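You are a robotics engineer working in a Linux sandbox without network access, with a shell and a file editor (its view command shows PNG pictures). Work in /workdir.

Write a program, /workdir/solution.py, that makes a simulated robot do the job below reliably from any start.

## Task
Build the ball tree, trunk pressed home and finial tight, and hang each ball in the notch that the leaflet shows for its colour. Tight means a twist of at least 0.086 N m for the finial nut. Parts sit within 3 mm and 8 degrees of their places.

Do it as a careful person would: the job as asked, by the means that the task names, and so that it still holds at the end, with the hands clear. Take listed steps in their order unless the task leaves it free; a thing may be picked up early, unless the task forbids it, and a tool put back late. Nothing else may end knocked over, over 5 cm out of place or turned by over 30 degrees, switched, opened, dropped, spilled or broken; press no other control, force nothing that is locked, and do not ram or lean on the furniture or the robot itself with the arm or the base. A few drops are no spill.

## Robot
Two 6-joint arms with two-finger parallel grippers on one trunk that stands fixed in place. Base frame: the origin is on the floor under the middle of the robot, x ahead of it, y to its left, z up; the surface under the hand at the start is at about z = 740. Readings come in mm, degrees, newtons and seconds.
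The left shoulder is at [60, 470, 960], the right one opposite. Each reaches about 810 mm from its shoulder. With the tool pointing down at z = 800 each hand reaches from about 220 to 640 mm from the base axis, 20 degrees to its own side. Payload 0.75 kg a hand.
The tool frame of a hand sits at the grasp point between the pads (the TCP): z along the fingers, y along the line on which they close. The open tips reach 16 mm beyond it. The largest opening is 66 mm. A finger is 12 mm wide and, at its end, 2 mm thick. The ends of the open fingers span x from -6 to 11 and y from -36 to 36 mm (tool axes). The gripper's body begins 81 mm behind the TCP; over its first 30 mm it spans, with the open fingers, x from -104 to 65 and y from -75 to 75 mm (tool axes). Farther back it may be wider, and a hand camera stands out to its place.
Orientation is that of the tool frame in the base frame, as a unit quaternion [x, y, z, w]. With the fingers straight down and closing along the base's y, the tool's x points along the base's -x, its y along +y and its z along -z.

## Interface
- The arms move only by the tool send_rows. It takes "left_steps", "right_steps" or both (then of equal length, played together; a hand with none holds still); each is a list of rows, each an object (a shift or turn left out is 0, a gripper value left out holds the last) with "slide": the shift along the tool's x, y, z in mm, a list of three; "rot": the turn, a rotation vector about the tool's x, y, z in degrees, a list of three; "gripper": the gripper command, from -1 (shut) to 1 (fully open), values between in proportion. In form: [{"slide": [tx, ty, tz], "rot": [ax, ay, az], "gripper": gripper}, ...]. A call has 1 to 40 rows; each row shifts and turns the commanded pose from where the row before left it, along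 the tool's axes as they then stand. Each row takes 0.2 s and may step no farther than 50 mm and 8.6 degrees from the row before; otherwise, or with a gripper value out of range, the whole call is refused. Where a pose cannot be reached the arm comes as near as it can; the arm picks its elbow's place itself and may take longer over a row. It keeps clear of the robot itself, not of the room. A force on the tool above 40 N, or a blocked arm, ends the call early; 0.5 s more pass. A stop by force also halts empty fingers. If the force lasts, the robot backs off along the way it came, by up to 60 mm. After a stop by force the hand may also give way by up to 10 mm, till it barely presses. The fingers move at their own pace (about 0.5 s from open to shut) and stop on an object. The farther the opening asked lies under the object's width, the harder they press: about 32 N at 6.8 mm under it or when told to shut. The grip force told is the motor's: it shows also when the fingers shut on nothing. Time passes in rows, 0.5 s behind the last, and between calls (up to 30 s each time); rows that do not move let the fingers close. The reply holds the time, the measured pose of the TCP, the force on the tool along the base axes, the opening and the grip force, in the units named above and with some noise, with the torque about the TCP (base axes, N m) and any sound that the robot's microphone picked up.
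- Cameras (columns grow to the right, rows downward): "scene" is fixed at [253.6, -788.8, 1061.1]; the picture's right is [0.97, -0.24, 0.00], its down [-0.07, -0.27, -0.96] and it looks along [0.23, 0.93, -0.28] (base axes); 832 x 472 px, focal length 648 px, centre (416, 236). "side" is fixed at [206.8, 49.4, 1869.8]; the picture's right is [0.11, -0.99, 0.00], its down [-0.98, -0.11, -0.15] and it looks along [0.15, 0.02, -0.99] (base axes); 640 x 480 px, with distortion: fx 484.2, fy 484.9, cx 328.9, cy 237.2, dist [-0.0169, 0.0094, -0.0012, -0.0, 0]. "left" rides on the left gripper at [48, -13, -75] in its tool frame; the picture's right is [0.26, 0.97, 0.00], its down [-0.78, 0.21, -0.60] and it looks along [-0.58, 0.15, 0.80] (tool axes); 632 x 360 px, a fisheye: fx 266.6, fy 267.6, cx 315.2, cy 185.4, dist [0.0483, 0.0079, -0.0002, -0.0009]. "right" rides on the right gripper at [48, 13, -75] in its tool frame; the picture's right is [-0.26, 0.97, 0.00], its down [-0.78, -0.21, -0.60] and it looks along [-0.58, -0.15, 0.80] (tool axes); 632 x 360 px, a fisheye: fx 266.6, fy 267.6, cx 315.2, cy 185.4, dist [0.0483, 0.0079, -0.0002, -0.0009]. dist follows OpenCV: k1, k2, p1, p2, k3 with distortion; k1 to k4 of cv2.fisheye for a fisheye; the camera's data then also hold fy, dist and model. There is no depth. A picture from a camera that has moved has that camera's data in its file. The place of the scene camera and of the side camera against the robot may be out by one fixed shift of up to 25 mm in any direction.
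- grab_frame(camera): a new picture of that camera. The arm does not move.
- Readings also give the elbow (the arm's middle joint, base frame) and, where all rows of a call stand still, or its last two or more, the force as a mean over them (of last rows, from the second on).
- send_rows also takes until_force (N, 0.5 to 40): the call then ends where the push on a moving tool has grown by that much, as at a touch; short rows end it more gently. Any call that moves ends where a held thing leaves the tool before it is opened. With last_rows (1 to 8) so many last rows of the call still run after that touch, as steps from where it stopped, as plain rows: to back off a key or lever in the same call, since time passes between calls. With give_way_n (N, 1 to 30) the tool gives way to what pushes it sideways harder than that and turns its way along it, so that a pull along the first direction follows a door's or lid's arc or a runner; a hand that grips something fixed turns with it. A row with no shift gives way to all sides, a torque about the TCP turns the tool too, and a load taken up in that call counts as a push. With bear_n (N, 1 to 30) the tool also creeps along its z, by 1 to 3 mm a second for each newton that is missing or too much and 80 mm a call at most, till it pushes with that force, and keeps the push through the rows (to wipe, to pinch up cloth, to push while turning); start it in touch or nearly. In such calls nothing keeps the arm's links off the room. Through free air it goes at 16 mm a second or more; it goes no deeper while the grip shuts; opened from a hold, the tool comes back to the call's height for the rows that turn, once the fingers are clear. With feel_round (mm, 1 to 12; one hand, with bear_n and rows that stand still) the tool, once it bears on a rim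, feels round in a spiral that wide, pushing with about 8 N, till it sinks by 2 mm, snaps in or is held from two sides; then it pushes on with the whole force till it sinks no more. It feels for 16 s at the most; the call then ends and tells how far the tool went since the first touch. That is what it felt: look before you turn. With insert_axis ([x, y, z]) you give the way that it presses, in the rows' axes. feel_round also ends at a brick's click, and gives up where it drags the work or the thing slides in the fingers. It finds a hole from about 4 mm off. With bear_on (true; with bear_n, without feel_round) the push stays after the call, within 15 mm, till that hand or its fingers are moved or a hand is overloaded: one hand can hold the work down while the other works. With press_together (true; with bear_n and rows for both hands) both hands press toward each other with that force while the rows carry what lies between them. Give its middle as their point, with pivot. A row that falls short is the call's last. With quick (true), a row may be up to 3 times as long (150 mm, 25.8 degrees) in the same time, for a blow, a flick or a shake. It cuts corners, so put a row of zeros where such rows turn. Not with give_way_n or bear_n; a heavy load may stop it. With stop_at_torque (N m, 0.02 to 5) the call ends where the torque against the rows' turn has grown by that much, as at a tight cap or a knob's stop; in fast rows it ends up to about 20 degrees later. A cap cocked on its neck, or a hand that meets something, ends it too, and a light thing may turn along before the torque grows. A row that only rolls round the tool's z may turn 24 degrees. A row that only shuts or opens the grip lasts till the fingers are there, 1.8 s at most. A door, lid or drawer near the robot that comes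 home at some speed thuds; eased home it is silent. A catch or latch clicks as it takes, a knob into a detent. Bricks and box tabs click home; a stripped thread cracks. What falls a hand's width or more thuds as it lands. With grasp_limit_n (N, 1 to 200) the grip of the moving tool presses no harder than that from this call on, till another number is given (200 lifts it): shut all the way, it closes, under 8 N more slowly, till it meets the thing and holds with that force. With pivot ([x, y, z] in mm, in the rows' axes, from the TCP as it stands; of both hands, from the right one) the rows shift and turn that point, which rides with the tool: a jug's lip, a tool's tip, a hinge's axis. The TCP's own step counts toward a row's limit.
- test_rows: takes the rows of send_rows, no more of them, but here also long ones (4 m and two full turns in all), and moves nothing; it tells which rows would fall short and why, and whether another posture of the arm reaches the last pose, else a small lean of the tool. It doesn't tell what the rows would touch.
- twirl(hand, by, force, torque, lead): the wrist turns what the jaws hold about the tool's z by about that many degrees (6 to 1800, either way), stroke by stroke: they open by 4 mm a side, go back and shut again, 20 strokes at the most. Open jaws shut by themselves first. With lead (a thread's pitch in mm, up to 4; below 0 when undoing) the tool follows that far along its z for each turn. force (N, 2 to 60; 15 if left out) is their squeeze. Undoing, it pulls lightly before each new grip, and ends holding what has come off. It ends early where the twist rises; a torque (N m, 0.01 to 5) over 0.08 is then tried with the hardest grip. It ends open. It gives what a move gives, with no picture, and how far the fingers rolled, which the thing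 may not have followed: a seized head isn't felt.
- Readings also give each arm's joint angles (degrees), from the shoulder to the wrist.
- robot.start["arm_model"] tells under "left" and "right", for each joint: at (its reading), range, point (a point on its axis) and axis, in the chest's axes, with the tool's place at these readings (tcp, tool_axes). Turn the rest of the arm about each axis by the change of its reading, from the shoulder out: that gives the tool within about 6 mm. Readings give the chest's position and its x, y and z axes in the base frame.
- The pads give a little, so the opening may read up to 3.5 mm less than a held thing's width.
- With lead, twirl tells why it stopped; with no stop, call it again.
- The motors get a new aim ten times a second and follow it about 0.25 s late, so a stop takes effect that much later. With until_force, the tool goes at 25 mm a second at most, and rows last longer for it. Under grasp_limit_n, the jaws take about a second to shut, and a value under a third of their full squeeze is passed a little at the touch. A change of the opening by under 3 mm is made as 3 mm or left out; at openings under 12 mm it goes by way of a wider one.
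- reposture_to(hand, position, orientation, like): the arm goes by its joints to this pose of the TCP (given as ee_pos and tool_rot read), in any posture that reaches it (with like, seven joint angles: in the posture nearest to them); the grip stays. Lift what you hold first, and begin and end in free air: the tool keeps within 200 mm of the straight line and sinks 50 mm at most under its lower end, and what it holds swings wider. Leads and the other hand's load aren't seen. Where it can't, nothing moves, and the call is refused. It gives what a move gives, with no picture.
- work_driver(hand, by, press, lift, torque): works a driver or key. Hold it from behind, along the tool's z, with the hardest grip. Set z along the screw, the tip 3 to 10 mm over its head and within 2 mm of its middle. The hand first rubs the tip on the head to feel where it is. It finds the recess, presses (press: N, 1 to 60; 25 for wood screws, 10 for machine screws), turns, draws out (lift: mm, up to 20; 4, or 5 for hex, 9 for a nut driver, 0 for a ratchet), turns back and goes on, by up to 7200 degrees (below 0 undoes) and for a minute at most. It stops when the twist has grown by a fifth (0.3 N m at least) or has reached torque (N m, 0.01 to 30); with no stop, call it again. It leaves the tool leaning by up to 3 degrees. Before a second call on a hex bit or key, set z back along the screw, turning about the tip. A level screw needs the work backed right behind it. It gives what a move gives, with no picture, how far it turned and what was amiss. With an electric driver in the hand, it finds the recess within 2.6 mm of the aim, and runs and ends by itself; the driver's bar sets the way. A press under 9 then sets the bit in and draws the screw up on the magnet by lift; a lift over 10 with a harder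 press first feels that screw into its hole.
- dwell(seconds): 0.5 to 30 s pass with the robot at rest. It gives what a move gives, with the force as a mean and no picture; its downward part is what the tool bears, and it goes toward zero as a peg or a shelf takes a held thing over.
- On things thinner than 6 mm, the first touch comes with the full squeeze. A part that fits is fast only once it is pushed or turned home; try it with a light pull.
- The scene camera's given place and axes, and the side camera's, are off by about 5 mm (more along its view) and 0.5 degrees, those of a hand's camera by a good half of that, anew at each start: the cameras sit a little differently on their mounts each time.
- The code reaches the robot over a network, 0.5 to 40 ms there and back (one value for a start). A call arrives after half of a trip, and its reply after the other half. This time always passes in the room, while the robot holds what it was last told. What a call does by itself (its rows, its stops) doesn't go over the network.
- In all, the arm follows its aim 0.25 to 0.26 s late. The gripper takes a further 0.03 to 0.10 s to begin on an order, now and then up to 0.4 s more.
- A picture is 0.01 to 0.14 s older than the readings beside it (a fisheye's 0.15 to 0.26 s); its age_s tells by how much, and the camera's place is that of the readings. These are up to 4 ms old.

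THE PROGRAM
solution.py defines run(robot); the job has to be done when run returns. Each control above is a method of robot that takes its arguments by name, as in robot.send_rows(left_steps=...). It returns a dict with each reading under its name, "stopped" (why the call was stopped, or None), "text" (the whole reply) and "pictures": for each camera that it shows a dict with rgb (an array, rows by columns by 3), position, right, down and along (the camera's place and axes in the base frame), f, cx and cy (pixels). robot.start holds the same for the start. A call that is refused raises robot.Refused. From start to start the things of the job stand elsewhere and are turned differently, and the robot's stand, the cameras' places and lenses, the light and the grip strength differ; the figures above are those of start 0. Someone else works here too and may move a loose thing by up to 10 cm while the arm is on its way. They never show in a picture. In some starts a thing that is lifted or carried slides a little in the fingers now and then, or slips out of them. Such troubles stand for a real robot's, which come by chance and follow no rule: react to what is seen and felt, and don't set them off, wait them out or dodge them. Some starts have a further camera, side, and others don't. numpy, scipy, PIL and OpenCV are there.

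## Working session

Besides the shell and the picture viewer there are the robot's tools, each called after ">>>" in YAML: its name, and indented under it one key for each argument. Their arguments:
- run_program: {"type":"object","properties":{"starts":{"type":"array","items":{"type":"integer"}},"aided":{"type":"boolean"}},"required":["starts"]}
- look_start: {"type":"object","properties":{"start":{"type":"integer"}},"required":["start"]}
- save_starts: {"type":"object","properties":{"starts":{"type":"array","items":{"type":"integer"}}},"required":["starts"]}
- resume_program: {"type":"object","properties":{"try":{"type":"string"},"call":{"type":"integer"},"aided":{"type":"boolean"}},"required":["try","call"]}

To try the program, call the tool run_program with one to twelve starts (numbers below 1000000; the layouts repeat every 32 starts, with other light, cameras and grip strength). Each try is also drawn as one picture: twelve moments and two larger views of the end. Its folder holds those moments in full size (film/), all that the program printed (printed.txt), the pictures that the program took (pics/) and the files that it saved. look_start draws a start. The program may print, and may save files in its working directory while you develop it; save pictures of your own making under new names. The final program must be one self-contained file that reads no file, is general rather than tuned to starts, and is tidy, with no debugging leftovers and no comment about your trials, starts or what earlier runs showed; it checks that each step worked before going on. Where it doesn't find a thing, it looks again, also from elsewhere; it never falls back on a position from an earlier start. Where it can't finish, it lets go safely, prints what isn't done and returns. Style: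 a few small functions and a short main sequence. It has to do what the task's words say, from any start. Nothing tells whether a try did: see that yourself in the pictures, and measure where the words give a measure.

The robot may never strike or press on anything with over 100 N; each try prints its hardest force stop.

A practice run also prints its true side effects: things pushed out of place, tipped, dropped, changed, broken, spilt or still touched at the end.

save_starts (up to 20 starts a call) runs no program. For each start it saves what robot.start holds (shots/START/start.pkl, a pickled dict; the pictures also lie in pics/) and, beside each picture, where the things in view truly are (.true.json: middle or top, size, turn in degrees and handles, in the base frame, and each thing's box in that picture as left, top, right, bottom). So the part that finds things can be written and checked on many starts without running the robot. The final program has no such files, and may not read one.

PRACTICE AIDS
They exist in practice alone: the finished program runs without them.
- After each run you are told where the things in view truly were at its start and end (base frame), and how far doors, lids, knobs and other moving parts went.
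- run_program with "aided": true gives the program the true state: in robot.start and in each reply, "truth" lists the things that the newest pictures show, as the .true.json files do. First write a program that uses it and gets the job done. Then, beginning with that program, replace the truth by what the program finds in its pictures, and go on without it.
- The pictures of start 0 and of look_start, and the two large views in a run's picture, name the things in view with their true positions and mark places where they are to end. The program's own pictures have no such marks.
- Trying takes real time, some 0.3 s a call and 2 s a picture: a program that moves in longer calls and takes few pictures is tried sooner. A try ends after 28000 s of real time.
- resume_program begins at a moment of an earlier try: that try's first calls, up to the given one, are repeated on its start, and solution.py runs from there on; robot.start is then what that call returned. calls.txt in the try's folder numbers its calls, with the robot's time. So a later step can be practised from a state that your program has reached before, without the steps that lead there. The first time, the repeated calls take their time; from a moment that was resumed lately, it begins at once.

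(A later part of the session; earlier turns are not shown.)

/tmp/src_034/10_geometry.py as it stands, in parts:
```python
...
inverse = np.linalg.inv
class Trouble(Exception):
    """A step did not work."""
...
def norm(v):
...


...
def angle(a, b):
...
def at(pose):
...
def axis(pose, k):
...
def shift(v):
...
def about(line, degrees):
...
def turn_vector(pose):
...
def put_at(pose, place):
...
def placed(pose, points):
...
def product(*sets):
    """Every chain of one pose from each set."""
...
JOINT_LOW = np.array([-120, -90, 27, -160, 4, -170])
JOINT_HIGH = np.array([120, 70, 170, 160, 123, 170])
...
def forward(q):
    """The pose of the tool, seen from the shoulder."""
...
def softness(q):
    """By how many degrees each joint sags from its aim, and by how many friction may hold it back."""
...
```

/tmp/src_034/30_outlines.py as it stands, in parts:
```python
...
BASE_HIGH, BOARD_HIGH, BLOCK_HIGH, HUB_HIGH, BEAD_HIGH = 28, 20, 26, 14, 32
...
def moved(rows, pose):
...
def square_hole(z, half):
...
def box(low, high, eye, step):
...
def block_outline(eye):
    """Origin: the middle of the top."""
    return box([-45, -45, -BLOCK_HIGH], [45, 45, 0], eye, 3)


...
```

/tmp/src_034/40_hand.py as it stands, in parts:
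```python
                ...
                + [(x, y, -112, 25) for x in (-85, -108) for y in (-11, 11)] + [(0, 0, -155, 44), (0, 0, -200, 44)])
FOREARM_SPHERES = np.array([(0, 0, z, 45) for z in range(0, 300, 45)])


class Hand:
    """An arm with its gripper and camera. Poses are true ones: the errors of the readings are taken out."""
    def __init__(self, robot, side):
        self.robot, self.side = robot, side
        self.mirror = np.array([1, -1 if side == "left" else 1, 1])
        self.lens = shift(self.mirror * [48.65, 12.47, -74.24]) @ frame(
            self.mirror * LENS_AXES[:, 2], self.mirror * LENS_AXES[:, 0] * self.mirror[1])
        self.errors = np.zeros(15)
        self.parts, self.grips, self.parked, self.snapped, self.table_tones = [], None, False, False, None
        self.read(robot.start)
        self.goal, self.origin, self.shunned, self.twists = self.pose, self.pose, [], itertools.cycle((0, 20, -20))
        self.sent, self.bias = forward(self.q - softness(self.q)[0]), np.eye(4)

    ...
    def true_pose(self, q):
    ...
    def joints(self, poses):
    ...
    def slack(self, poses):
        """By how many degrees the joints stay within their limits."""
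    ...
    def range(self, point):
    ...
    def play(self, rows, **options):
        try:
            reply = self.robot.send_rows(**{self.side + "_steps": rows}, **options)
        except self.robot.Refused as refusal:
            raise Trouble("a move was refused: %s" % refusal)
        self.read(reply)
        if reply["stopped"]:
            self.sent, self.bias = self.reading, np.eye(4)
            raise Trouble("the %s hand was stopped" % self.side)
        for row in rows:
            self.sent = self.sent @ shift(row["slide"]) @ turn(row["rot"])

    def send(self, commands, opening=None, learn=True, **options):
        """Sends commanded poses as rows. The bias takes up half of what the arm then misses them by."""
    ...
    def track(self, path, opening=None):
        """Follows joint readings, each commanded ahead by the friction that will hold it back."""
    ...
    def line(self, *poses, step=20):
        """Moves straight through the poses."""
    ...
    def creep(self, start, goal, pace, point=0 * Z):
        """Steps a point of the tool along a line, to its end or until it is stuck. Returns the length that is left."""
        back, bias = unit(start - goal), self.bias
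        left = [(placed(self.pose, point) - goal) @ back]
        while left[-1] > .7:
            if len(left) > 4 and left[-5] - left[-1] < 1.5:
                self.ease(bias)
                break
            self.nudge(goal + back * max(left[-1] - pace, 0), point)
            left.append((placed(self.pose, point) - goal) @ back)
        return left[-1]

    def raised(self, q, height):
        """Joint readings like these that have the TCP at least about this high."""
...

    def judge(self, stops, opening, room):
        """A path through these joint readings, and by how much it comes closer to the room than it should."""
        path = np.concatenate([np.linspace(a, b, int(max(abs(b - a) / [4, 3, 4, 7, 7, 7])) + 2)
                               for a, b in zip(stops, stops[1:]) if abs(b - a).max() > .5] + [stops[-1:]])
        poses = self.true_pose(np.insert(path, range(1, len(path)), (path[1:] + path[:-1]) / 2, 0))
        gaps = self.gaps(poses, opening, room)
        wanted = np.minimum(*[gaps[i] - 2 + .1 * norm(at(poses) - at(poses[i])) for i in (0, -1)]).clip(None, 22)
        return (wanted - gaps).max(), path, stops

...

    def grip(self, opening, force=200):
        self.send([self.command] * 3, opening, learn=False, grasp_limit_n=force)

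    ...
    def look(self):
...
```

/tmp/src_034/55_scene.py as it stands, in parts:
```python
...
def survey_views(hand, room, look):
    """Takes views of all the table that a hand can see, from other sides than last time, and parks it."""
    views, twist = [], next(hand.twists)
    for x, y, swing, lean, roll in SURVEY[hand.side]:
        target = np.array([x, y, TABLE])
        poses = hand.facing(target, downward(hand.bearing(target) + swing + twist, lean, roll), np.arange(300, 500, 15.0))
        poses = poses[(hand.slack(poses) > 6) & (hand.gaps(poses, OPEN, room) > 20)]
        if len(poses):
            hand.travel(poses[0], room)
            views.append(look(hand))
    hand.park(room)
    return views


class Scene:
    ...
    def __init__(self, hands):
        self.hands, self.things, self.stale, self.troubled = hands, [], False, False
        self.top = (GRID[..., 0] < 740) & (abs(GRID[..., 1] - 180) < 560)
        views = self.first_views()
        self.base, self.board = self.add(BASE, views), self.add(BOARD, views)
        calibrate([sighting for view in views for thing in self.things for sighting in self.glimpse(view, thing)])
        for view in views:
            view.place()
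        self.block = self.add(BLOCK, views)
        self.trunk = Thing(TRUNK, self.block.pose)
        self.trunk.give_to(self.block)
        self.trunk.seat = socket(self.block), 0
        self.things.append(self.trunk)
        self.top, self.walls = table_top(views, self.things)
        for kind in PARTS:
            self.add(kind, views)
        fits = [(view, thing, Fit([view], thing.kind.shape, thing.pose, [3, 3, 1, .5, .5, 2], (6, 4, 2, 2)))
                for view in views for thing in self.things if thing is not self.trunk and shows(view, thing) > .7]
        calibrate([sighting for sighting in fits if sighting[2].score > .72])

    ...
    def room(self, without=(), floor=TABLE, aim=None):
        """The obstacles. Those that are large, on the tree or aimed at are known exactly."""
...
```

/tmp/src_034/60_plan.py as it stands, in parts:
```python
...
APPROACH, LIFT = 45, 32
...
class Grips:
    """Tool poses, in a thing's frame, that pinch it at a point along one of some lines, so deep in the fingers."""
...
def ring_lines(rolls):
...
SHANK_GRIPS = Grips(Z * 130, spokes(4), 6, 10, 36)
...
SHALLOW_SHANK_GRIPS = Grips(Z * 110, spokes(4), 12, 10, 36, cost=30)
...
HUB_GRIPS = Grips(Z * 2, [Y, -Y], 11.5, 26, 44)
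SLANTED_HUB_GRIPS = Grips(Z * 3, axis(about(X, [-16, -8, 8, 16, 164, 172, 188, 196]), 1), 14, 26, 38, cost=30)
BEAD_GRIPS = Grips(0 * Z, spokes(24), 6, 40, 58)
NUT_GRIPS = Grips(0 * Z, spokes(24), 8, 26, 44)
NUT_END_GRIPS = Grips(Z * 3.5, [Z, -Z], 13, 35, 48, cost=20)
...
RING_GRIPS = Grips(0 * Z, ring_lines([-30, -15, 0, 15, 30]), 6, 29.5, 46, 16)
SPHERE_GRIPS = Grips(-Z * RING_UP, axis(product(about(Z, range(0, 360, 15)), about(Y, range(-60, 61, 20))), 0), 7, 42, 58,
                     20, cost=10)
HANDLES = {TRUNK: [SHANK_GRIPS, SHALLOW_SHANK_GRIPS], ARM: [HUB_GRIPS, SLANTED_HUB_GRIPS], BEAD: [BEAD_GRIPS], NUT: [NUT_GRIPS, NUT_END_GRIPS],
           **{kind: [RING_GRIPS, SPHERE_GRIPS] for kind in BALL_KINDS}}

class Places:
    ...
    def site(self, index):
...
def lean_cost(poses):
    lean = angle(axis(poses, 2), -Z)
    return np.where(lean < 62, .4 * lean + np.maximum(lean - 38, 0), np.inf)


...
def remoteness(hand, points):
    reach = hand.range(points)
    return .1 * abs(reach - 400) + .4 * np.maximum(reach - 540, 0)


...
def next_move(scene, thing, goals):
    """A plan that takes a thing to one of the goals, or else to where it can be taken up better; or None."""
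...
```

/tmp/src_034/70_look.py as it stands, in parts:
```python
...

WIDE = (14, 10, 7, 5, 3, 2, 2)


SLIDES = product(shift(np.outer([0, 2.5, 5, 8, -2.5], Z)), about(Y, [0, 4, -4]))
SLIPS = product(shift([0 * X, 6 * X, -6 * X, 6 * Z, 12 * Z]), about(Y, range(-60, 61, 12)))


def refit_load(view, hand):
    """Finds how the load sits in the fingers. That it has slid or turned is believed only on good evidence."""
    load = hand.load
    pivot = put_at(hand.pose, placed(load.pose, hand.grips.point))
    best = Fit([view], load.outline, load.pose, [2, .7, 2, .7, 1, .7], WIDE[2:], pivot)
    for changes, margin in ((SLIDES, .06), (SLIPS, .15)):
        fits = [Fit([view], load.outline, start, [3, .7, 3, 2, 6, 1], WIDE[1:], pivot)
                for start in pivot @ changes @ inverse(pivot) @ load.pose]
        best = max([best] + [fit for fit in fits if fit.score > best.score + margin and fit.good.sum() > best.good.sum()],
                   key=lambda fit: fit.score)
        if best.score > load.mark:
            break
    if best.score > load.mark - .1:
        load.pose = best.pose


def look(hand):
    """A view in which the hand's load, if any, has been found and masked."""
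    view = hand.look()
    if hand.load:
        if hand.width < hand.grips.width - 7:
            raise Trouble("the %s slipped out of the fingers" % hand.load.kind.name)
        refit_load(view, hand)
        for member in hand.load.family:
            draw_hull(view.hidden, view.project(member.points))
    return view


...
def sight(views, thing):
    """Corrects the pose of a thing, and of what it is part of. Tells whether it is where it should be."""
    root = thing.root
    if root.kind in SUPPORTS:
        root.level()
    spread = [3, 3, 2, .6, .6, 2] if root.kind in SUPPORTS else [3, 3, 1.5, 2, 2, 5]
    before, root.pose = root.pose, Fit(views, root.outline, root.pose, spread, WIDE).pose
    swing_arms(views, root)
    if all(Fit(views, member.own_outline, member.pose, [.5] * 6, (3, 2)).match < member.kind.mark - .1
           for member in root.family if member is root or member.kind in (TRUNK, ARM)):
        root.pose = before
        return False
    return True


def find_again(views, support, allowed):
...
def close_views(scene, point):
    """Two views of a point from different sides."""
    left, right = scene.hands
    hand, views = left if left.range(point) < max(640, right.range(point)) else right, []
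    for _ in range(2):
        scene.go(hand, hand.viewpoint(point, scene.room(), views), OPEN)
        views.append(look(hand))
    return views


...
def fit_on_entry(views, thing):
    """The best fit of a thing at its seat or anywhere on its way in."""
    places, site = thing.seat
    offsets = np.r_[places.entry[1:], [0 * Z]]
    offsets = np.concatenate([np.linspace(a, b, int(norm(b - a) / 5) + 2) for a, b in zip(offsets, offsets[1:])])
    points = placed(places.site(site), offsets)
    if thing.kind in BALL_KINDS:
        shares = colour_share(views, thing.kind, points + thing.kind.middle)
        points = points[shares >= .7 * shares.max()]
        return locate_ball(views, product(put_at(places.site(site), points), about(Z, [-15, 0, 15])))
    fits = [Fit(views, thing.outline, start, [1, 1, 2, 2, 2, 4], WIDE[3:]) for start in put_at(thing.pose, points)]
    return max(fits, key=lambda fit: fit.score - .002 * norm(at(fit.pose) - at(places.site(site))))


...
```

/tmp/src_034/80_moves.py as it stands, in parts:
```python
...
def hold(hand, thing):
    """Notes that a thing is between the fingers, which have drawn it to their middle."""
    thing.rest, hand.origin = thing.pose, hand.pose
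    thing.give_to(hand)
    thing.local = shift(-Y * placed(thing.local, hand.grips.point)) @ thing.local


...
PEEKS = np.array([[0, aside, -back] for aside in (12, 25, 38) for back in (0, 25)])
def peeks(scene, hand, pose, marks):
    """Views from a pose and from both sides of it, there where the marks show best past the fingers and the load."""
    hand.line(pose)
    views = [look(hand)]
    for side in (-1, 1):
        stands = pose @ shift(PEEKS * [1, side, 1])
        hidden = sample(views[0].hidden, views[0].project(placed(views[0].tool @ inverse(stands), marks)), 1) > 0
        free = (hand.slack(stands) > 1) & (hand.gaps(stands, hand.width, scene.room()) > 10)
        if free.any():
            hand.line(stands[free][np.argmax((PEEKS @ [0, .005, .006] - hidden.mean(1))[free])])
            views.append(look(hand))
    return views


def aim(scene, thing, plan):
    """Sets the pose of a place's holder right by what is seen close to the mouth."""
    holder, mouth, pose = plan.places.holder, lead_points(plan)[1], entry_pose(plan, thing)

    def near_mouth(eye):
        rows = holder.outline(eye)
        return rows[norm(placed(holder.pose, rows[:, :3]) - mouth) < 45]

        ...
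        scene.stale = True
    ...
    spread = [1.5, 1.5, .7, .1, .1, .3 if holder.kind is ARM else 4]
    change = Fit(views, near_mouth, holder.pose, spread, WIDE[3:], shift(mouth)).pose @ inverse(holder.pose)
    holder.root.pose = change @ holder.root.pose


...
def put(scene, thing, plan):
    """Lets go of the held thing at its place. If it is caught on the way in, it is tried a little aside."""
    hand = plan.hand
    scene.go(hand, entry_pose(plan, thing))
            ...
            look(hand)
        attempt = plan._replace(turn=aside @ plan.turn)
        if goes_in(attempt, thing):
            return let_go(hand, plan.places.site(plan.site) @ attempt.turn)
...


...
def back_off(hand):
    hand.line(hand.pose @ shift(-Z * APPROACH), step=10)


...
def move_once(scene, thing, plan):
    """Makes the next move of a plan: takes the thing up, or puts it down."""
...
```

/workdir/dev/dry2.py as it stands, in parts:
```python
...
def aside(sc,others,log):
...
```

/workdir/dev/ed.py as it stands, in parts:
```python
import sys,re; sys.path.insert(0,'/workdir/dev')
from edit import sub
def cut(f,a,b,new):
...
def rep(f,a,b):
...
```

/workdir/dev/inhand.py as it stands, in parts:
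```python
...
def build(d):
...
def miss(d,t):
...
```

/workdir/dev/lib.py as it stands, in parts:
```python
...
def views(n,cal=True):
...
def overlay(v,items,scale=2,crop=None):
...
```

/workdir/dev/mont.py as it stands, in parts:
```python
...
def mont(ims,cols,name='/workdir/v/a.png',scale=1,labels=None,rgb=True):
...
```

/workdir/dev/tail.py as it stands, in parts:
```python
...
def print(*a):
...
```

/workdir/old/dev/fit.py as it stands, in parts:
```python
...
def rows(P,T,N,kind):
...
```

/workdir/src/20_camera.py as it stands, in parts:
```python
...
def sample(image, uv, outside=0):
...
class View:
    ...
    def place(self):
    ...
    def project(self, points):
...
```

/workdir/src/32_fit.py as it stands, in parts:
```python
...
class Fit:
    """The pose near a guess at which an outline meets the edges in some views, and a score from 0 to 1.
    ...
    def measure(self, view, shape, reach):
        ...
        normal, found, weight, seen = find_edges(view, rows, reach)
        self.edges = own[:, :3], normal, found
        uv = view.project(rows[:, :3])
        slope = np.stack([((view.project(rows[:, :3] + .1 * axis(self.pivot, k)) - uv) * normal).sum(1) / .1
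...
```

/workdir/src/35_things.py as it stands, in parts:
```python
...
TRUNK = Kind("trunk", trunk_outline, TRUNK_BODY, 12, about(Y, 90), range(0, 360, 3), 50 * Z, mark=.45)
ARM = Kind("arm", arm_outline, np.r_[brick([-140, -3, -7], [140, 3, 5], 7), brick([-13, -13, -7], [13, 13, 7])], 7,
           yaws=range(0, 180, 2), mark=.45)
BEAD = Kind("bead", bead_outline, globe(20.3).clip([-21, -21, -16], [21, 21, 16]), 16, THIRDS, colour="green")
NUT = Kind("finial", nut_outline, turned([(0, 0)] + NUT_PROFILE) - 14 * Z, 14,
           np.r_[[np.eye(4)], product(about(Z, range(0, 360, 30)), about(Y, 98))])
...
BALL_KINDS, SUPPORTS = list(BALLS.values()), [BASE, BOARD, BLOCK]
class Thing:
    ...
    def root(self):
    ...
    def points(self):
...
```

```bash
cd /workdir; cat > /tmp/e.py <<'E'
import sys; sys.path.insert(0,'/workdir/dev')
from ed import *
rep('40_hand.py','''            raise Trouble("the %s hand was stopped" % self.side)
''','''            raise Trouble("the %s hand was stopped" % self.side)
        if "out of reach" in reply["text"]:
            self.sent, self.bias = forward(self.q - softness(self.q)[0]), np.eye(4)
            raise Trouble("the %s hand fell short" % self.side)
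''')
rep('40_hand.py','''            if len(left) > 4 and left[-5] - left[-1] < 1.5:
''','''            if len(left) > 4 and left[-5] - left[-1] < 1.5 or len(left) > 1 and self.force @ back > 24:
''')
cut('40_hand.py','    def judge(','    def grip(','''    def judge(self, end, height, asides, opening, room):
        """A path that swerves by the asides next to its ends, and by how much it comes too close to the room."""
        first, last = np.clip([self.q, end] + asides, JOINT_LOW, JOINT_HIGH)
        stops = np.array([self.q, first, self.raised(first, height), self.raised(last, height), last, end])
        path = np.concatenate([np.linspace(a, b, int(max(abs(b - a) / [4, 3, 4, 7, 7, 7])) + 2)
                               for a, b in zip(stops, stops[1:]) if abs(b - a).max() > .5] + [stops[-1:]])
        poses = self.true_pose(np.insert(path, range(1, len(path)), (path[1:] + path[:-1]) / 2, 0))
        gaps = self.gaps(poses, opening, room)
        wanted = np.minimum(*[gaps[i] - 2 + .1 * norm(at(poses) - at(poses[i])) for i in (0, -1)]).clip(None, 22)
        return Way((wanted - gaps).max(), (wanted - gaps).clip(0).sum(), path, height, asides)

    def travel(self, goal, room, opening=None):
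        """Goes to a pose by the lowest way that is free. If none is, its ends and its height are varied at random."""
        end, wide, random = self.joints(goal), max(opening or 0, self.width), np.random.default_rng(0)
        self.goal, self.parked, ways = goal, False, []
        for height in HEIGHTS:
            ways.append(self.judge(end, height, np.zeros((2, 6)), wide, room))
            if ways[-1].worst < 0:
                break
        for k in range(240):
            best = min(ways, key=lambda way: way.worst + .1 * way.total)
            if best.worst < k / 30:
                break
            asides = np.where([[k % 3 == 0], [k % 3 == 1]], random.normal(0, [5, 5, 7, 9, 9, 9], (2, 6)), best.asides)
            ways.append(self.judge(end, random.choice(HEIGHTS) if k % 3 == 2 else best.height, asides, wide, room))
        if best.worst > 14:
            raise Trouble("the %s hand finds no free way" % self.side)
        self.track(best.path, opening)

''')
rep('40_hand.py','''for z in range(0, 300, 45)])
''','''for z in range(0, 300, 45)])
HEIGHTS = [0, 860, 900, 950, 1000, 1050, 1100, 1160, 1230]
Way = collections.namedtuple("Way", "worst total path height asides")
''')
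cut('80_moves.py','        stands = pose @ shift(PEEKS','    return views','''        ways = pose @ shift(np.multiply.outer([.3, .6, 1], PEEKS * [1, side, 1]))
        hidden = sample(views[0].hidden, views[0].project(placed(views[0].tool @ inverse(ways[-1]), marks)), 1) > 0
        free = ((hand.slack(ways) > 1) & (hand.gaps(ways, hand.width, scene.room()) > 10)).all(0)
        if free.any():
            hand.line(pose, ways[-1, free][np.argmax((PEEKS @ [0, .005, .006] - hidden.mean(1))[free])])
            views.append(look(hand))
''')
rep('80_moves.py','''    change = Fit(views, near_mouth, holder.pose, spread, WIDE[3:], shift(mouth)).pose @ inverse(holder.pose)
    holder.root.pose = change @ holder.root.pose
''','''    fit = Fit(views, near_mouth, holder.pose, spread, WIDE[3:], shift(mouth))
    if fit.score > .37:
        holder.root.pose = fit.pose @ inverse(holder.pose) @ holder.root.pose
''')
rep('80_moves.py','''    """Lets go of the held thing at its place. If it is caught on the way in, it is tried a little aside."""
''','''    """Lets go of the held thing at its place, unless it has shifted so far in the fingers that the plan is void.

    If it is caught on the way in, it is tried a little aside.
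    """
''')
rep('80_moves.py','''        attempt = plan._replace(turn=aside @ plan.turn)
''','''        slip, attempt = thing.local @ plan.grip, plan._replace(turn=aside @ plan.turn)
        if norm(at(slip)) > 8 or norm(turn_vector(slip)) > 10:
            return
''')
rep('80_moves.py','''    hand.line(hand.pose @ shift(-Z * APPROACH), step=10)
''','''    poses = hand.pose @ shift(np.outer([APPROACH, 30, 15, 0], -Z))
    hand.line(poses[np.argmax(hand.slack(poses) > -2)], step=10)
''')
cut('80_moves.py','            for _ in range(2):\n                plan = next_move(scene, other','    return False\n\n\ndef bring','''            while plan := next_move(scene, other, []):
                move_once(scene, other, plan)
                if other.holder not in scene.hands:
                    return True
            raise Trouble("the %s is in the way" % other.kind.name)
''')
rep('70_look.py','''    points = placed(places.site(site), offsets)
    if thing.kind in BALL_KINDS:
        shares''','''    points = placed(places.site(site), offsets * X + 2 * Z if thing.kind in BALL_KINDS else offsets)
    if thing.kind in BALL_KINDS:
        shares''')
rep('30_outlines.py','''    return box([-45, -45, -BLOCK_HIGH], [45, 45, 0], eye, 3)
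''','''    return np.concatenate([box([-45, -45, -BLOCK_HIGH], [45, 45, 0], eye, 3), square_hole(0, 7.2)])
''')
rep('55_scene.py','Fit([view], thing.kind.shape, thing.pose, [3, 3, 1, .5, .5, 2], (6, 4, 2, 2))','Fit([view], thing.own_outline, thing.pose, [3, 3, 1, .5, .5, 2], (6, 4, 2, 2))')
rep('60_plan.py','''    lean = angle(axis(poses, 2), -Z)
    return np.where(lean < 62, .4 * lean + np.maximum(lean - 38, 0), np.inf)
''','''    return np.interp(angle(axis(poses, 2), -Z), [0, 38, 61, 72], [0, 15, 48, 120], right=np.inf)
''')
rep('60_plan.py','''SPHERE_GRIPS = Grips(''','''SHALLOW_RING_GRIPS = Grips(0 * Z, ring_lines([-30, -15, 0, 15, 30]), 12, 29.5, 46, 16, cost=30)
SPHERE_GRIPS = Grips(''')
rep('60_plan.py','''HANDLES = {TRUNK: [SHANK_GRIPS, SHALLOW_SHANK_GRIPS], ARM: [HUB_GRIPS, SLANTED_HUB_GRIPS], BEAD: [BEAD_GRIPS], NUT: [NUT_GRIPS, NUT_END_GRIPS],
           **{kind: [RING_GRIPS, SPHERE_GRIPS] for kind in BALL_KINDS}}''','''HANDLES = {TRUNK: [SHANK_GRIPS, SHALLOW_SHANK_GRIPS], ARM: [HUB_GRIPS, SLANTED_HUB_GRIPS], BEAD: [BEAD_GRIPS],
           NUT: [NUT_GRIPS, NUT_END_GRIPS], **dict.fromkeys(BALL_KINDS, [RING_GRIPS, SHALLOW_RING_GRIPS, SPHERE_GRIPS])}''')
rep('60_plan.py','''    return .1 * abs(reach - 400) + .4 * np.maximum(reach - 540, 0)
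''','''    return .1 * abs(reach - 400) + .4 * np.maximum(reach - 540, 0) + .5 * np.maximum(290 - points[..., 0], 0)
''')
E
python /tmp/e.py; cat dev/dry.py; cat dev/lib.py | head -70
```

```text
import sys; sys.path.insert(0,'/workdir/dev')
from lib import *
START=pickle.load(open('/workdir/shots/0/start.pkl','rb'))
def fake(s,seed=0):
    rng=np.random.default_rng(s+100*seed); rb=Stub(); rb.start=START; sc=Scene.__new__(Scene); sc.hands=[Hand(rb,h) for h in SHOULDER]; sc.things=T=true_things(TRUTH0[str(s)]); sc.lost=set()
    sc.base,sc.board,sc.block,sc.trunk=[[t for t in T if t.kind is k][0] for k in (BASE,BOARD,BLOCK,TRUNK)]; sc.trunk.give_to(sc.block)
    b=sc.board.middle; x0=min(b[0]-165,min(t.middle[0] for t in T)-18); lx=max(b[0]+200,max(t.middle[0] for t in T if t.middle[1]<b[1]+260)+70)
    top=(GRID[...,0]>x0)&(GRID[...,0]<x0+700)&(GRID[...,1]>b[1]-380)&(GRID[...,1]<b[1]+860)&~((GRID[...,0]>lx)&(GRID[...,1]<b[1]+170))
    top=top.astype(np.uint8); border=cv2.morphologyEx(top,cv2.MORPH_GRADIENT,np.ones((4,4)))*(GRID[...,0]>x0+10)*(GRID[...,1]>b[1]-370)
    feet=GRID[::3,::3][border[::3,::3]>0]; sc.walls=np.concatenate([feet+(Z+.4*X)*h for h in range(0,420,10)]); sc.top=top>0
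    for t in T:
        if t.kind in BALL_KINDS and t.tilt>45:
            c=t.middle*FLAT+Z*761; R0=put_at(t.pose,0*Z); O=Room([u.points for u in T if u is not t],floor=0); best=-99
            for i in range(40):
                p=t.kind.posed(c,about(Z,rng.uniform(0,360))@R0); g=O.distance(placed(p,RING_POINTS)).min()
                if g>best: best=g; t.pose=p
                if g>-3: break
    return sc
def lean(p): return angle(axis(p,2),-Z)
def apply(sc,t,p):
    pick=t.pose@p.grip; t.give_to(None); pl=p.places; t.pose=shift(-placed(put_at(pl.site(p.site),0*Z),pl.entry[-1]))@p.path[-1]@inverse(p.grip)
    return '%s%d>%d'%(p.hand.side[0],lean(pick),lean(p.path[-1]))
def why(sc,t):
    print('   WHY',t.kind.name,t.middle,show(t.pose),'ranges',[int(h.range(t.middle)) for h in sc.hands],'near',[(u.kind.name[:5],int(cKDTree(u.points).query(t.points)[0].min())) for u in sorted([u for u in sc.things if u is not t],key=lambda u:cKDTree(u.points).query(t.points)[0].min())[:4]],'wall',int(cKDTree(sc.walls).query(t.middle)[0]))
    for h in sc.hands:
        for g in HANDLES[t.kind]:
            e=effort(h,t.pose@g.poses); c=grip_costs(h,t.pose,g,sc.room(aim=t),way_out(t)); c0=grip_costs(h,t.pose,g,Room([],[t.points]),way_out(t))
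            if np.isfinite(e).any(): print('      ',h.side,g.width,'reach',np.isfinite(e).sum(),'alone',np.isfinite(c0).sum(),'free',np.isfinite(c).sum())
def plot(sc,name='/workdir/v/a.png'):
    im=np.full((750,1300,3),255,np.uint8); P=lambda p:np.c_[800-p[:,1],900-p[:,0]].astype(int)
    for u in P(sc.walls[sc.walls[:,2]<745]): cv2.circle(im,tuple(u.tolist()),1,(0,0,0),-1)
    col={'wood':(60,120,180),'green':(0,160,0),'red':(0,0,220),'blue':(200,50,0),'cream':(160,160,160),'yellow':(0,200,220)}
    for t in sc.things:
        for u in P(t.points): cv2.circle(im,tuple(u.tolist()),1,col[t.kind.colour],-1)
    if name: cv2.imwrite(name,im)
    return im
import glob,pickle,time,sys,os,json
for _f in sorted(glob.glob('/workdir/src/*.py')): exec(compile(open(_f).read(),_f,'exec'))
from mont import mont
np.set_printoptions(suppress=True,precision=1,linewidth=200)
class Logged:
    def __init__(s,robot):
        s._r=robot; s.start=robot.start; s.Refused=robot.Refused; s._f=open('log.pk','wb'); s.n=0; s._w('start',{},robot.start); s.truth=robot.start.get('truth'); s.out=open('out.txt','w'); s.t=0
    def _w(s,name,k,r):
        r=dict(r); r['pictures']={c:dict(p,rgb=cv2.imencode('.png',p['rgb'])[1]) for c,p in r['pictures'].items()}
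        pickle.dump((name,k,r),s._f); s._f.flush()
    def note(s,**k): pickle.dump(('note',k,{}),s._f)
    def say(s,*a): print('[%d]'%s.n,*a,file=s.out,flush=True)
    def __getattr__(s,name):
        def call(**k):
            r=getattr(s._r,name)(**k); s.n+=1; s._w(name,k,r); s.truth=r.get('truth') or s.truth; s.t=r.get('time',s.t)
            if r.get('stopped'): s.say('STOP',r['stopped'])
            return r
        return call
def rundir(n): return glob.glob('/workdir/runs/%03d_*'%n)[0] if isinstance(n,int) else '/workdir/runs/%03d_start%d'%n
def loadlog(n):
    out=[]
    with open(rundir(n)+'/log.pk','rb') as f:
        while True:
            try: n,k,r=pickle.load(f)
            except EOFError: return out
            for p in r.get('pictures',{}).values(): p['rgb']=cv2.imdecode(p['rgb'],1)
            out.append((n,k,r))
class Stub: pass
def views(n,cal=True):
    L=loadlog(n); rb=Stub(); rb.start=L[0][2]; H={h:Hand(rb,h) for h in SHOULDER}; out=[]; tag=''; last=L[0][2]; i=0
    for name,k,r in L[1:]:
        if name=='note':
            if 'cal' in k and cal: H[k['h']].errors=k['cal']
            tag=k.get('tag',tag); continue
        i+=1
        if name=='grab_frame':
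            c=k['camera']; pic=r['pictures'][c]; v=View(pic,H[c])
            v.pic=pic; v.tag=tag; v.truth=r.get('truth'); v.last=last; v.n=i; v.cam=c; out.append(v)
        elif 'time' in r: last=r
    for v in out: v.place()
    return out
def overlay(v,items,scale=2,crop=None):
    im=cv2.resize(v.rgb.clip(0,255).astype(np.uint8),None,fx=scale,fy=scale,interpolation=cv2.INTER_CUBIC); U=[]
    for shape,pose in items:
        uv=v.project(placed(pose,shape(placed(inverse(pose),v.eye))[:,:3])); U.append(uv)
        for u in uv: cv2.circle(im,tuple(np.round(((u+.5)*scale-.5)*8).astype(int).clip(-99999,99999).tolist()),5,(255,0,255),-1,cv2.LINE_AA,3)
    if crop:
        U=np.concatenate(U); lo=np.clip(U.min(0)-crop,0,[600,330]); hi=np.maximum(U.max(0)+crop,lo+20); a=(lo*scale).astype(int); b=(hi*scale).astype(int); im=im[a[1]:b[1],a[0]:b[0]]
    return im
def rect(v,o,a,b,ra,rb,s=8,grid=5):
    A=np.arange(ra[0]*s,ra[1]*s)/s; B=np.arange(rb[1]*s,rb[0]*s,-1)/s
    P=np.array(o,float)+A[None,:,None]*np.array(a)+B[:,None,None]*np.array(b)
    im=cv2.remap(v.pic['rgb'],v.project(P).astype(np.float32),None,cv2.INTER_CUBIC)
    for x in range(int(np.ceil(ra[0]/grid))*grid,ra[1],grid):
        for y in range(int(np.ceil(rb[0]/grid))*grid,rb[1],grid): cv2.circle(im,(int((x-ra[0])*s),int((rb[1]-y)*s)),2 if x%(4*grid)==0 and y%(4*grid)==0 else 1,(255,0,255) if x and y else (0,255,0),-1)
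    return im
def brief(T,*names):
    return '; '.join('%s %s y%d t%d'%(t['name'],np.int_(t['centre']),t['yaw'],t['tilt']) for t in T or [] if any(n in t['name'] for n in names))
def show(p): return '%s x%.1f z(%.0f>%.1f)'%(at(p),heading(axis(p,0)),heading(axis(p,2)),angle(axis(p,2),Z))
TRUTH0=json.load(open('/workdir/truth0.json'))
def true_things(T):
    """things at their true poses (lying balls: the sphere only roughly)"""
    out=[]
    for t in T:
        n=t['name']; c=np.array(t['centre']); R=about(Z,t['yaw'])
        if n=='tree base': out.append(Thing(BASE,shift(c+Z*14)@R))
        if n=='ball board': out.append(Thing(BOARD,shift(c+Z*10)@R@about(Z,90)))
        if n=='tree trunk':
            out.append(Thing(TRUNK,shift(c-Z*90)@R))
            if c[2]<857: out.append(Thing(BLOCK,shift(c-Z*90)@R))
```

```bash
cd /workdir; cat > /tmp/e.py <<'E'
import sys; sys.path.insert(0,'/workdir/dev')
from ed import *
rep('32_fit.py','''        self.edges = own[:, :3], normal, found
''','''        self.rows, self.edges = own, (own[:, :3], normal, found)
''')
cut('70_look.py','WIDE = (14','def look(hand)','''WIDE = (14, 10, 7, 5, 3, 2, 2)
SLIDES = product(shift(np.outer([0, 2.5, 5, 8, -2.5], Z)), about(Y, [0, 4, -4]))
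SLIPS = product(shift([0 * X, 6 * X, -6 * X, 6 * Z, 12 * Z]), about(Y, range(-60, 61, 12)))


def refit_load(view, hand):
    """Finds how the load sits in the fingers. That it has slid or turned is believed only on good evidence."""
    load = hand.load
    pivot = put_at(hand.pose, placed(load.pose, hand.grips.point))
    best = Fit([view], load.outline, load.pose, [2, .7, 2, .7, 1, .7], WIDE[2:], pivot)
    unmoved = len(hand.marks) and Fit([view], lambda _: hand.marks, hand.pose, [.35] * 6, (2,)).match > .55
    for changes, margin in () if unmoved else ((SLIDES, .06), (SLIPS, .15)):
        fits = [Fit([view], load.outline, start, [3, .7, 3, 2, 6, 1], WIDE[1:], pivot)
                for start in pivot @ changes @ inverse(pivot) @ load.pose]
        best = max([best] + [fit for fit in fits if fit.score > best.score + margin and fit.good.sum() > best.good.sum()],
                   key=lambda fit: fit.score)
        if best.score > load.mark:
            break
    if best.score > load.mark - .1:
        load.pose = best.pose
    if best.score > load.mark:
        hand.marks = moved(best.rows[best.good > .5], load.local)


''')
rep('80_moves.py','    thing.rest, hand.origin = thing.pose, hand.pose\n','    thing.rest, hand.origin, hand.marks = thing.pose, hand.pose, []\n')
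rep('40_hand.py','''        self.parts, self.grips, self.parked, self.snapped, self.table_tones = [], None, False, False, None
''','''        self.parts, self.grips, self.marks = [], None, []
        self.parked, self.snapped, self.table_tones = False, False, None
''')
E
python /tmp/e.py
cat > dev/ihseq.py <<'E'
import sys; sys.path.insert(0,'/workdir/dev')
from inhand import *
D=pickle.load(open('/tmp/ih34.pk','rb'))
part=int(sys.argv[1]); want=sys.argv[2] if len(sys.argv)>2 else ''
eps=[]; key=None
for d in D:
    i=[j for j,t in enumerate(d['st']['things']) if t[1]==d['cam']][0]; k=(d['n'],i,d['cam'],d['st']['things'][i][3].tobytes())
    if k!=key: eps.append([]); key=k
    eps[-1].append(d)
fits=[]; fi=Fit.__init__
def f2(s,*a,**k): fi(s,*a,**k); fits.append(s)
Fit.__init__=f2
for e in eps[part::2]:
    local=None; marks=[]; line=[]; big=False
    g=e[0]['st']['hands'][e[0]['cam']=='right']['grips'][0]
    if want not in g: continue
    for d in e:
        h,v=build(d); t=h.load
        if local is not None: t.local=local
        h.marks=marks; pre=t.local; fits.clear(); refit_load(v,h); local,marks=t.local,h.marks
        p=h.grips.point; dp=norm(placed(local,p)-placed(pre,p)); da=norm(turn_vector(inverse(pre)@local)); m,dt=miss(d,t)
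        big|=dp>2.2 or da>6 or norm(m)>6 or abs(dt)>10 or max(f.score for f in fits)<.4
        line.append('%d:%.2f/%d %s|%.0f,%.0f'%(d['call'],fits[0].score,len(fits),'%.1fmm%.0f°'%(dp,da) if dp>1 or da>3 else '',norm(m),dt))
    if big or want: print(e[0]['n'][1],t.kind.name,g[:-6],' '.join(line),flush=True)
E
(python dev/ihseq.py 0 > /tmp/a0.txt & python dev/ihseq.py 1 > /tmp/a1.txt; wait); cat /tmp/a0.txt /tmp/a1.txt | cut -c1-330
```

```text
0 trunk SHANK 104:0.64/16 1.2mm1°|7,1 108:0.53/2 |7,-0 111:0.53/2 |7,-0 114:0.54/2 |7,-0
0 arm HUB 236:0.88/16 3.2mm1°|8,-0
0 bead BEAD 399:0.73/16 |5,-1 403:0.70/2 |8,0 406:0.71/2 |8,0 409:0.67/2 |8,0
0 finial NUT_TOP 724:0.89/16 1.9mm0°|6,-0 728:0.72/2 |8,2 731:0.88/2 |8,2 734:0.92/2 |8,1
0 red ball RING 1036:0.81/16 |7,0 1039:0.67/2 |7,0
0 red ball SPHERE 1148:0.63/16 1.3mm1°|7,-1 1151:0.61/2 |8,0
0 red ball RING 1296:0.07/71 11.4mm65°|15,-26
0 red ball RING 1442:0.54/16 2.2mm1°|9,0 1447:0.47/2 |5,-2 1450:0.50/2 |6,-3 1453:0.53/2 |5,-3
0 blue ball RING 1582:0.61/16 1.3mm1°|6,-1 1586:0.52/2 |8,1 1589:0.53/2 |7,0 1592:0.52/2 |7,0
0 cream ball RING 1698:0.57/16 |7,-1 1703:0.76/2 |6,-1 1706:0.80/2 |5,-1 1709:0.80/2 |6,-0
0 cream ball RING 1804:0.46/16 3.4mm4°|7,-5 1808:0.55/2 |7,-2 1811:0.61/2 |7,-2 1814:0.60/2 |7,-2
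1 base SHANK_TOP 510:0.60/16 |4,-1 513:0.61/2 |7,-1
1 finial NUT 621:0.90/16 1.8mm1°|4,1 624:0.93/2 |12,1
1 finial NUT_TOP 701:0.98/16 2.0mm1°|12,-0 705:0.70/2 |6,1 708:0.78/2 |7,0 711:0.77/2 |6,1
1 red ball RING 1129:0.41/71 1.3mm1°|3,0 1134:0.44/16 |10,0 1137:0.45/2 |10,0 1140:0.43/2 |11,-1
1 blue ball RING 1256:0.48/16 0.4mm4°|3,-0 1260:0.82/2 |7,-0 1263:0.82/2 |7,-0 1266:0.81/2 |7,0
1 yellow ball RING 1486:0.46/16 2.4mm1°|3,-0 1491:0.48/2 1.2mm1°|9,0 1494:0.49/2 |8,-0 1497:0.51/2 |8,-0
1 yellow ball RING 1597:0.69/16 |3,0 1601:0.68/2 |7,0 1604:0.75/2 |6,0 1607:0.81/2 |7,0
2 finial NUT 654:0.89/16 |3,2 657:0.75/17 2.6mm1°|2,1
2 cream ball RING 1416:0.69/16 1.1mm2°|3,-0 1421:0.28/17 7.3mm1°|4,-0 1424:0.70/2 |4,-0 1427:0.72/2 |3,-0
3 trunk SHANK 107:0.62/16 1.4mm1°|6,-0 111:0.64/2 |6,-1 114:0.61/2 |6,-1 117:0.64/2 |5,-0
3 arm HUB 250:0.89/16 2.0mm1°|7,0 254:0.84/2 |8,0 257:0.85/2 |8,0 260:0.87/2 |8,0
3 arm HUB 424:0.85/16 |5,-1 429:0.71/2 |6,-1 432:0.70/2 |6,0 459:0.73/2 |6,-0 462:0.71/2 1.1mm0°|6,-0 486:0.73/2 |6,1 489:0.68/2 |5,0 511:0.71/2 1.1mm1°|6,-0 514:0.69/2 1.1mm1°|6,-1 517:0.81/2 |4,-0
3 base SHANK_TOP 629:0.67/16 |7,-1 632:0.69/17 2.0mm3°|6,-1
3 red ball RING 1149:0.58/16 1.1mm1°|6,-1 1153:0.52/2 |6,1 1156:0.55/2 |6,0 1159:0.55/2 |6,0
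3 blue ball RING 1287:0.77/16 1.3mm1°|9,0 1290:0.67/2 |7,-0
3 blue ball RING 1396:0.83/16 |7,-0 1399:0.75/2 |7,-0
3 cream ball RING 1500:0.77/16 |7,-1 1504:0.75/2 |5,-0 1507:0.76/2 |5,1 1510:0.74/2 |6,1
3 yellow ball RING 1618:0.75/16 1.9mm0°|8,-0 1625:0.12/72 6.5mm21°|6,0 1629:0.17/72 1.5mm43°|43,80 1633:0.33/72 |43,60
5 arm HUB 316:0.81/16 1.2mm1°|2,-1 320:0.71/17 4.6mm1°|3,0 323:0.70/2 |3,-0 326:0.76/2 |3,0 354:0.71/2 |3,-0 357:0.71/2 |3,-0 360:0.78/2 |3,-0
5 finial NUT_TOP 577:0.95/16 |5,0 581:0.80/17 3.0mm1°|2,2 584:0.84/2 |2,1 587:0.80/2 |1,0
5 cream ball RING 1120:0.78/16 |4,-0 1124:0.83/2 |3,-0 1127:0.85/2 |4,0 1130:0.80/17 3.7mm1°|4,1
5 blue ball SPHERE 1215:0.68/16 2.8mm4°|5,-0 1220:0.74/2 |5,-1 1223:0.72/2 |5,-2 1226:0.74/2 |5,-0
17 trunk SHANK 104:0.57/16 1.2mm0°|8,-0 108:0.61/2 |8,-0 111:0.79/2 1.0mm0°|7,-0 114:0.72/2 |7,-1
17 arm HUB 224:0.85/16 1.6mm1°|9,-0 228:0.73/2 |9,-0 231:0.73/2 |7,-0 234:0.78/2 |9,-0
17 arm HUB 353:0.86/16 1.5mm1°|9,-0 357:0.67/2 |7,-0 360:0.67/2 |8,-0 363:0.76/2 |7,-0
17 bead BEAD 468:0.72/16 1.0mm0°|7,-1 472:0.74/2 |8,0 475:0.73/2 |9,-1 478:0.72/2 |9,-0
17 finial NUT 563:0.90/16 1.5mm1°|7,2 566:0.67/2 |7,2
17 red ball RING 863:0.51/16 1.3mm2°|6,0 867:0.54/2 |8,1 870:0.58/2 |8,1 873:0.55/2 |8,1
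17 red ball RING 974:0.81/16 |5,0 978:0.77/2 |9,1 981:0.83/2 |9,-0 984:0.81/2 |9,-0
17 blue ball RING 1101:0.59/16 1.1mm0°|6,-1 1106:0.57/2 |9,0 1109:0.64/2 |9,0 1112:0.62/2 |10,0
17 cream ball SPHERE 1334:0.08/71 |3,-12
17 base TREE 1477:0.44/16 |8,-1 1480:0.44/2 1.3mm0°|8,-0
17 yellow ball RING 1578:0.76/16 1.3mm0°|7,-0 1582:0.81/2 |6,-0 1585:0.80/2 |5,-0 1588:0.86/2 |5,-0
0 arm HUB 334:0.87/16 2.2mm1°|8,0 338:0.60/2 |7,1 341:0.58/2 |7,-1 344:0.78/2 |6,-0
0 arm HUB 463:0.89/16 1.9mm1°|7,1 467:0.65/2 |8,-1 470:0.64/2 |8,-0 473:0.68/2 |7,-1
0 bead BEAD 577:0.81/16 |5,-0 581:0.78/2 |7,0 584:0.76/2 |8,0 587:0.78/2 |7,-0
0 finial NUT 681:0.77/16 1.7mm1°|5,3 684:0.85/2 |6,1
0 red ball RING 1083:0.57/16 |7,0 1087:0.59/2 |8,-0 1090:0.56/2 |8,-0 1093:0.59/2 |7,-0
0 red ball RING 1188:0.58/16 |6,0 1192:0.54/2 1.6mm1°|5,-1 1195:0.56/2 1.7mm1°|6,-1 1198:0.54/2 |5,-2
0 red ball SPHERE 1394:0.72/16 |6,1 1399:0.67/17 2.5mm1°|7,-0 1402:0.71/2 |8,-1 1405:0.70/2 |7,-1
0 blue ball RING 1512:0.65/16 |8,-0 1517:0.84/2 |7,-0 1520:0.81/2 |6,0 1523:0.85/2 |7,0
0 cream ball SPHERE 1650:0.21/71 1.3mm3°|6,-0 1655:0.39/16 0.7mm3°|7,2 1658:0.51/2 |7,2 1661:0.52/2 |7,2
0 cream ball SPHERE 1755:0.86/16 1.4mm2°|7,-0 1759:0.72/2 |7,-1 1762:0.76/2 |7,-1 1765:0.76/2 |7,-1
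1 trunk SHANK 103:0.59/16 1.2mm1°|9,-0 107:0.62/2 |4,0 110:0.59/2 |3,-0 113:0.64/2 |4,0
1 arm HUB 234:0.84/16 1.3mm1°|8,-0 238:0.74/2 |5,-0 241:0.76/2 |5,-0 244:0.81/2 |5,-0
1 arm HUB 443:0.83/16 2.0mm1°|6,-0 447:0.63/17 3.5mm1°|3,0 450:0.69/2 |2,0 453:0.71/2 |5,0
1 bead BEAD 562:0.92/16 2.0mm0°|10,-0 566:0.87/2 |6,-0 569:0.88/2 |5,1 572:0.87/2 |7,1
1 finial NUT 659:0.69/16 |11,1 662:0.87/2 |13,1
1 red ball RING 970:0.72/16 |9,-0 973:0.71/2 |9,0
1 red ball RING 1079:0.72/16 2.0mm1°|7,-1 1083:0.76/2 |9,-2 1086:0.74/2 |8,-2 1089:0.74/2 |9,-2
1 blue ball RING 1194:0.47/16 5.0mm4°|5,0 1199:0.54/2 |8,-0 1202:0.55/2 |8,0 1205:0.61/2 |7,-0
1 cream ball RING 1320:0.82/16 1.0mm1°|3,0 1324:0.76/2 |11,1 1327:0.81/2 |10,1 1330:0.81/2 |11,-0
1 yellow ball RING 1435:0.50/16 |4,1 1440:0.39/72 1.8mm1°|6,-5 1443:0.39/72 |6,-5 1446:0.40/17 3.1mm5°|7,-1
1 yellow ball SPHERE 1550:0.74/16 |2,1 1554:0.68/17 2.9mm1°|5,-1 1557:0.62/2 |6,-1 1560:0.68/2 |5,-2
2 finial NUT_END 614:0.70/16 2.2mm6°|2,-1 617:0.81/2 |2,0
2 blue ball SPHERE 1252:0.43/16 2.5mm5°|4,1 1257:0.56/2 |2,0 1260:0.55/2 |2,0 1263:0.63/2 |2,-0
3 base PRESS 197:0.65/16 |6,0 201:0.24/17 3.2mm6°|6,0 204:0.71/2 |7,-0
3 bead BEAD 320:0.82/16 1.4mm0°|7,-1 324:0.80/2 |6,0 327:0.93/2 |6,1 330:0.79/2 |7,0 362:0.84/2 |7,1 365:0.89/2 |6,1 368:0.84/2 |7,0
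3 arm HUB 558:0.64/16 1.6mm0°|3,-1 562:0.74/2 |7,0 565:0.75/2 |6,0
3 base TREE 1100:0.54/16 1.7mm1°|6,-0 1103:0.54/2 |6,0
3 red ball RING 1214:0.65/16 1.1mm1°|6,-1 1220:0.55/2 |6,0 1223:0.61/2 |6,0 1226:0.55/2 |6,2
3 blue ball RING 1332:0.67/16 1.5mm2°|6,0 1337:0.81/2 |6,0 1340:0.87/2 |6,-0 1343:0.77/2 |6,0
3 blue ball RING 1439:0.58/16 |6,1 1443:0.69/2 |6,0 1446:0.65/2 |6,-1 1449:0.65/2 |6,-1
3 cream ball RING 1559:0.77/16 |7,0 1563:0.86/2 |8,-0 1566:0.82/2 |8,-0 1569:0.76/2 |7,-0
5 red ball RING 944:0.59/16 1.1mm1°|3,0 949:0.60/17 3.4mm3°|1,0 952:0.59/2 |1,0 955:0.64/2 |1,1
5 blue ball SPHERE 1077:0.97/16 3.1mm0°|3,-1 1080:0.96/2 |4,-0
5 blue ball RING 1266:0.76/16 |4,0 1270:0.81/17 3.3mm2°|1,-0 1273:0.80/2 |1,-0 1276:0.71/2 |2,-1
17 base PRESS 180:0.59/16 |7,0 183:0.66/2 |7,-0
17 bead BEAD 290:0.77/16 1.0mm0°|8,-1 294:0.76/2 |7,1 297:0.78/2 |7,1 300:0.77/2 |7,1
17 base SHANK_TOP 418:0.58/16 1.1mm1°|7,-0 421:0.56/2 |9,-1
17 finial NUT_END 527:0.65/16 1.1mm4°|6,1 530:0.63/2 |6,2
17 finial NUT_TOP 602:0.88/16 1.1mm1°|7,-1 606:0.73/2 |9,0 609:0.83/2 |9,-0 612:0.84/2 |9,-0
17 blue ball RING 1038:0.70/16 |7,0 1043:0.78/2 |9,-0 1046:0.82/2 |9,-0 1049:0.78/2 |8,-0
17 cream ball RING 1168:0.82/16 1.4mm1°|5,1 1172:0.65/2 |8,1 1175:0.76/2 |8,0 1178:0.76/2 |8,0
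17 cream ball SPHERE 1283:0.09/71 |26,34 1288:0.08/71 |18,40 1291:0.07/71 |18,40 1294:0.08/71 |18,39
17 cream ball SPHERE 1370:0.29/71 0.8mm6°|8,-1 1373:0.42/16 |7,-1
17 yellow ball RING 1524:0.75/16 |7,1 1529:0.78/2 |8,1 1532:0.81/2 |9,1 1535:0.81/2 |8,1
17 yellow ball RING 1625:0.74/16 2.3mm1°|5,-1 1629:0.60/2 |9,0 1632:0.74/2 |10,-0 1635:0.19/17 0.7mm14°|9,1
23 blue ball SPHERE 1091:0.50/16 2.7mm4°|1,-1 1094:0.56/2 |4,-1
23 blue ball SPHERE 1200:0.85/16 3.1mm0°|1,2 1203:0.81/2 |1,2
```

```bash
cd /workdir; cat > dev/ihshow.py <<'E'
import sys; sys.path.insert(0,'/workdir/dev')
from inhand import *
D=pickle.load(open(sys.argv[2] if len(sys.argv)>2 else '/tmp/ih34.pk','rb')); ims=[]
for s,c in eval(sys.argv[1]):
    d=[d for d in D if d['n'][1]==s and d['call']==c][0]; h,v=build(d); refit_load(v,h)
    ims.append(overlay(v,[(h.load.outline,h.load.pose)],1.6)[60:520,200:840]); print(s,c,h.width,miss(d,h.load))
mont(ims,2,scale=.8)
E
python dev/ihshow.py "[(17,1283),(17,1334),(0,1296),(0,1650)]"
```

```text
17 1283 38.0 (array([-20.5,   8.5,  13.4]), np.float64(33.55748781008264))
17 1334 45.1 (array([-1.7,  1.4,  2.7]), np.float64(-11.53076775413291))
0 1296 30.1 (array([-7.6,  9.7, -8.1]), np.float64(-25.884974973118737))
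0 1650 40.3 (array([-5.8, -2.7,  1. ]), np.float64(-0.2823741735176526))
```

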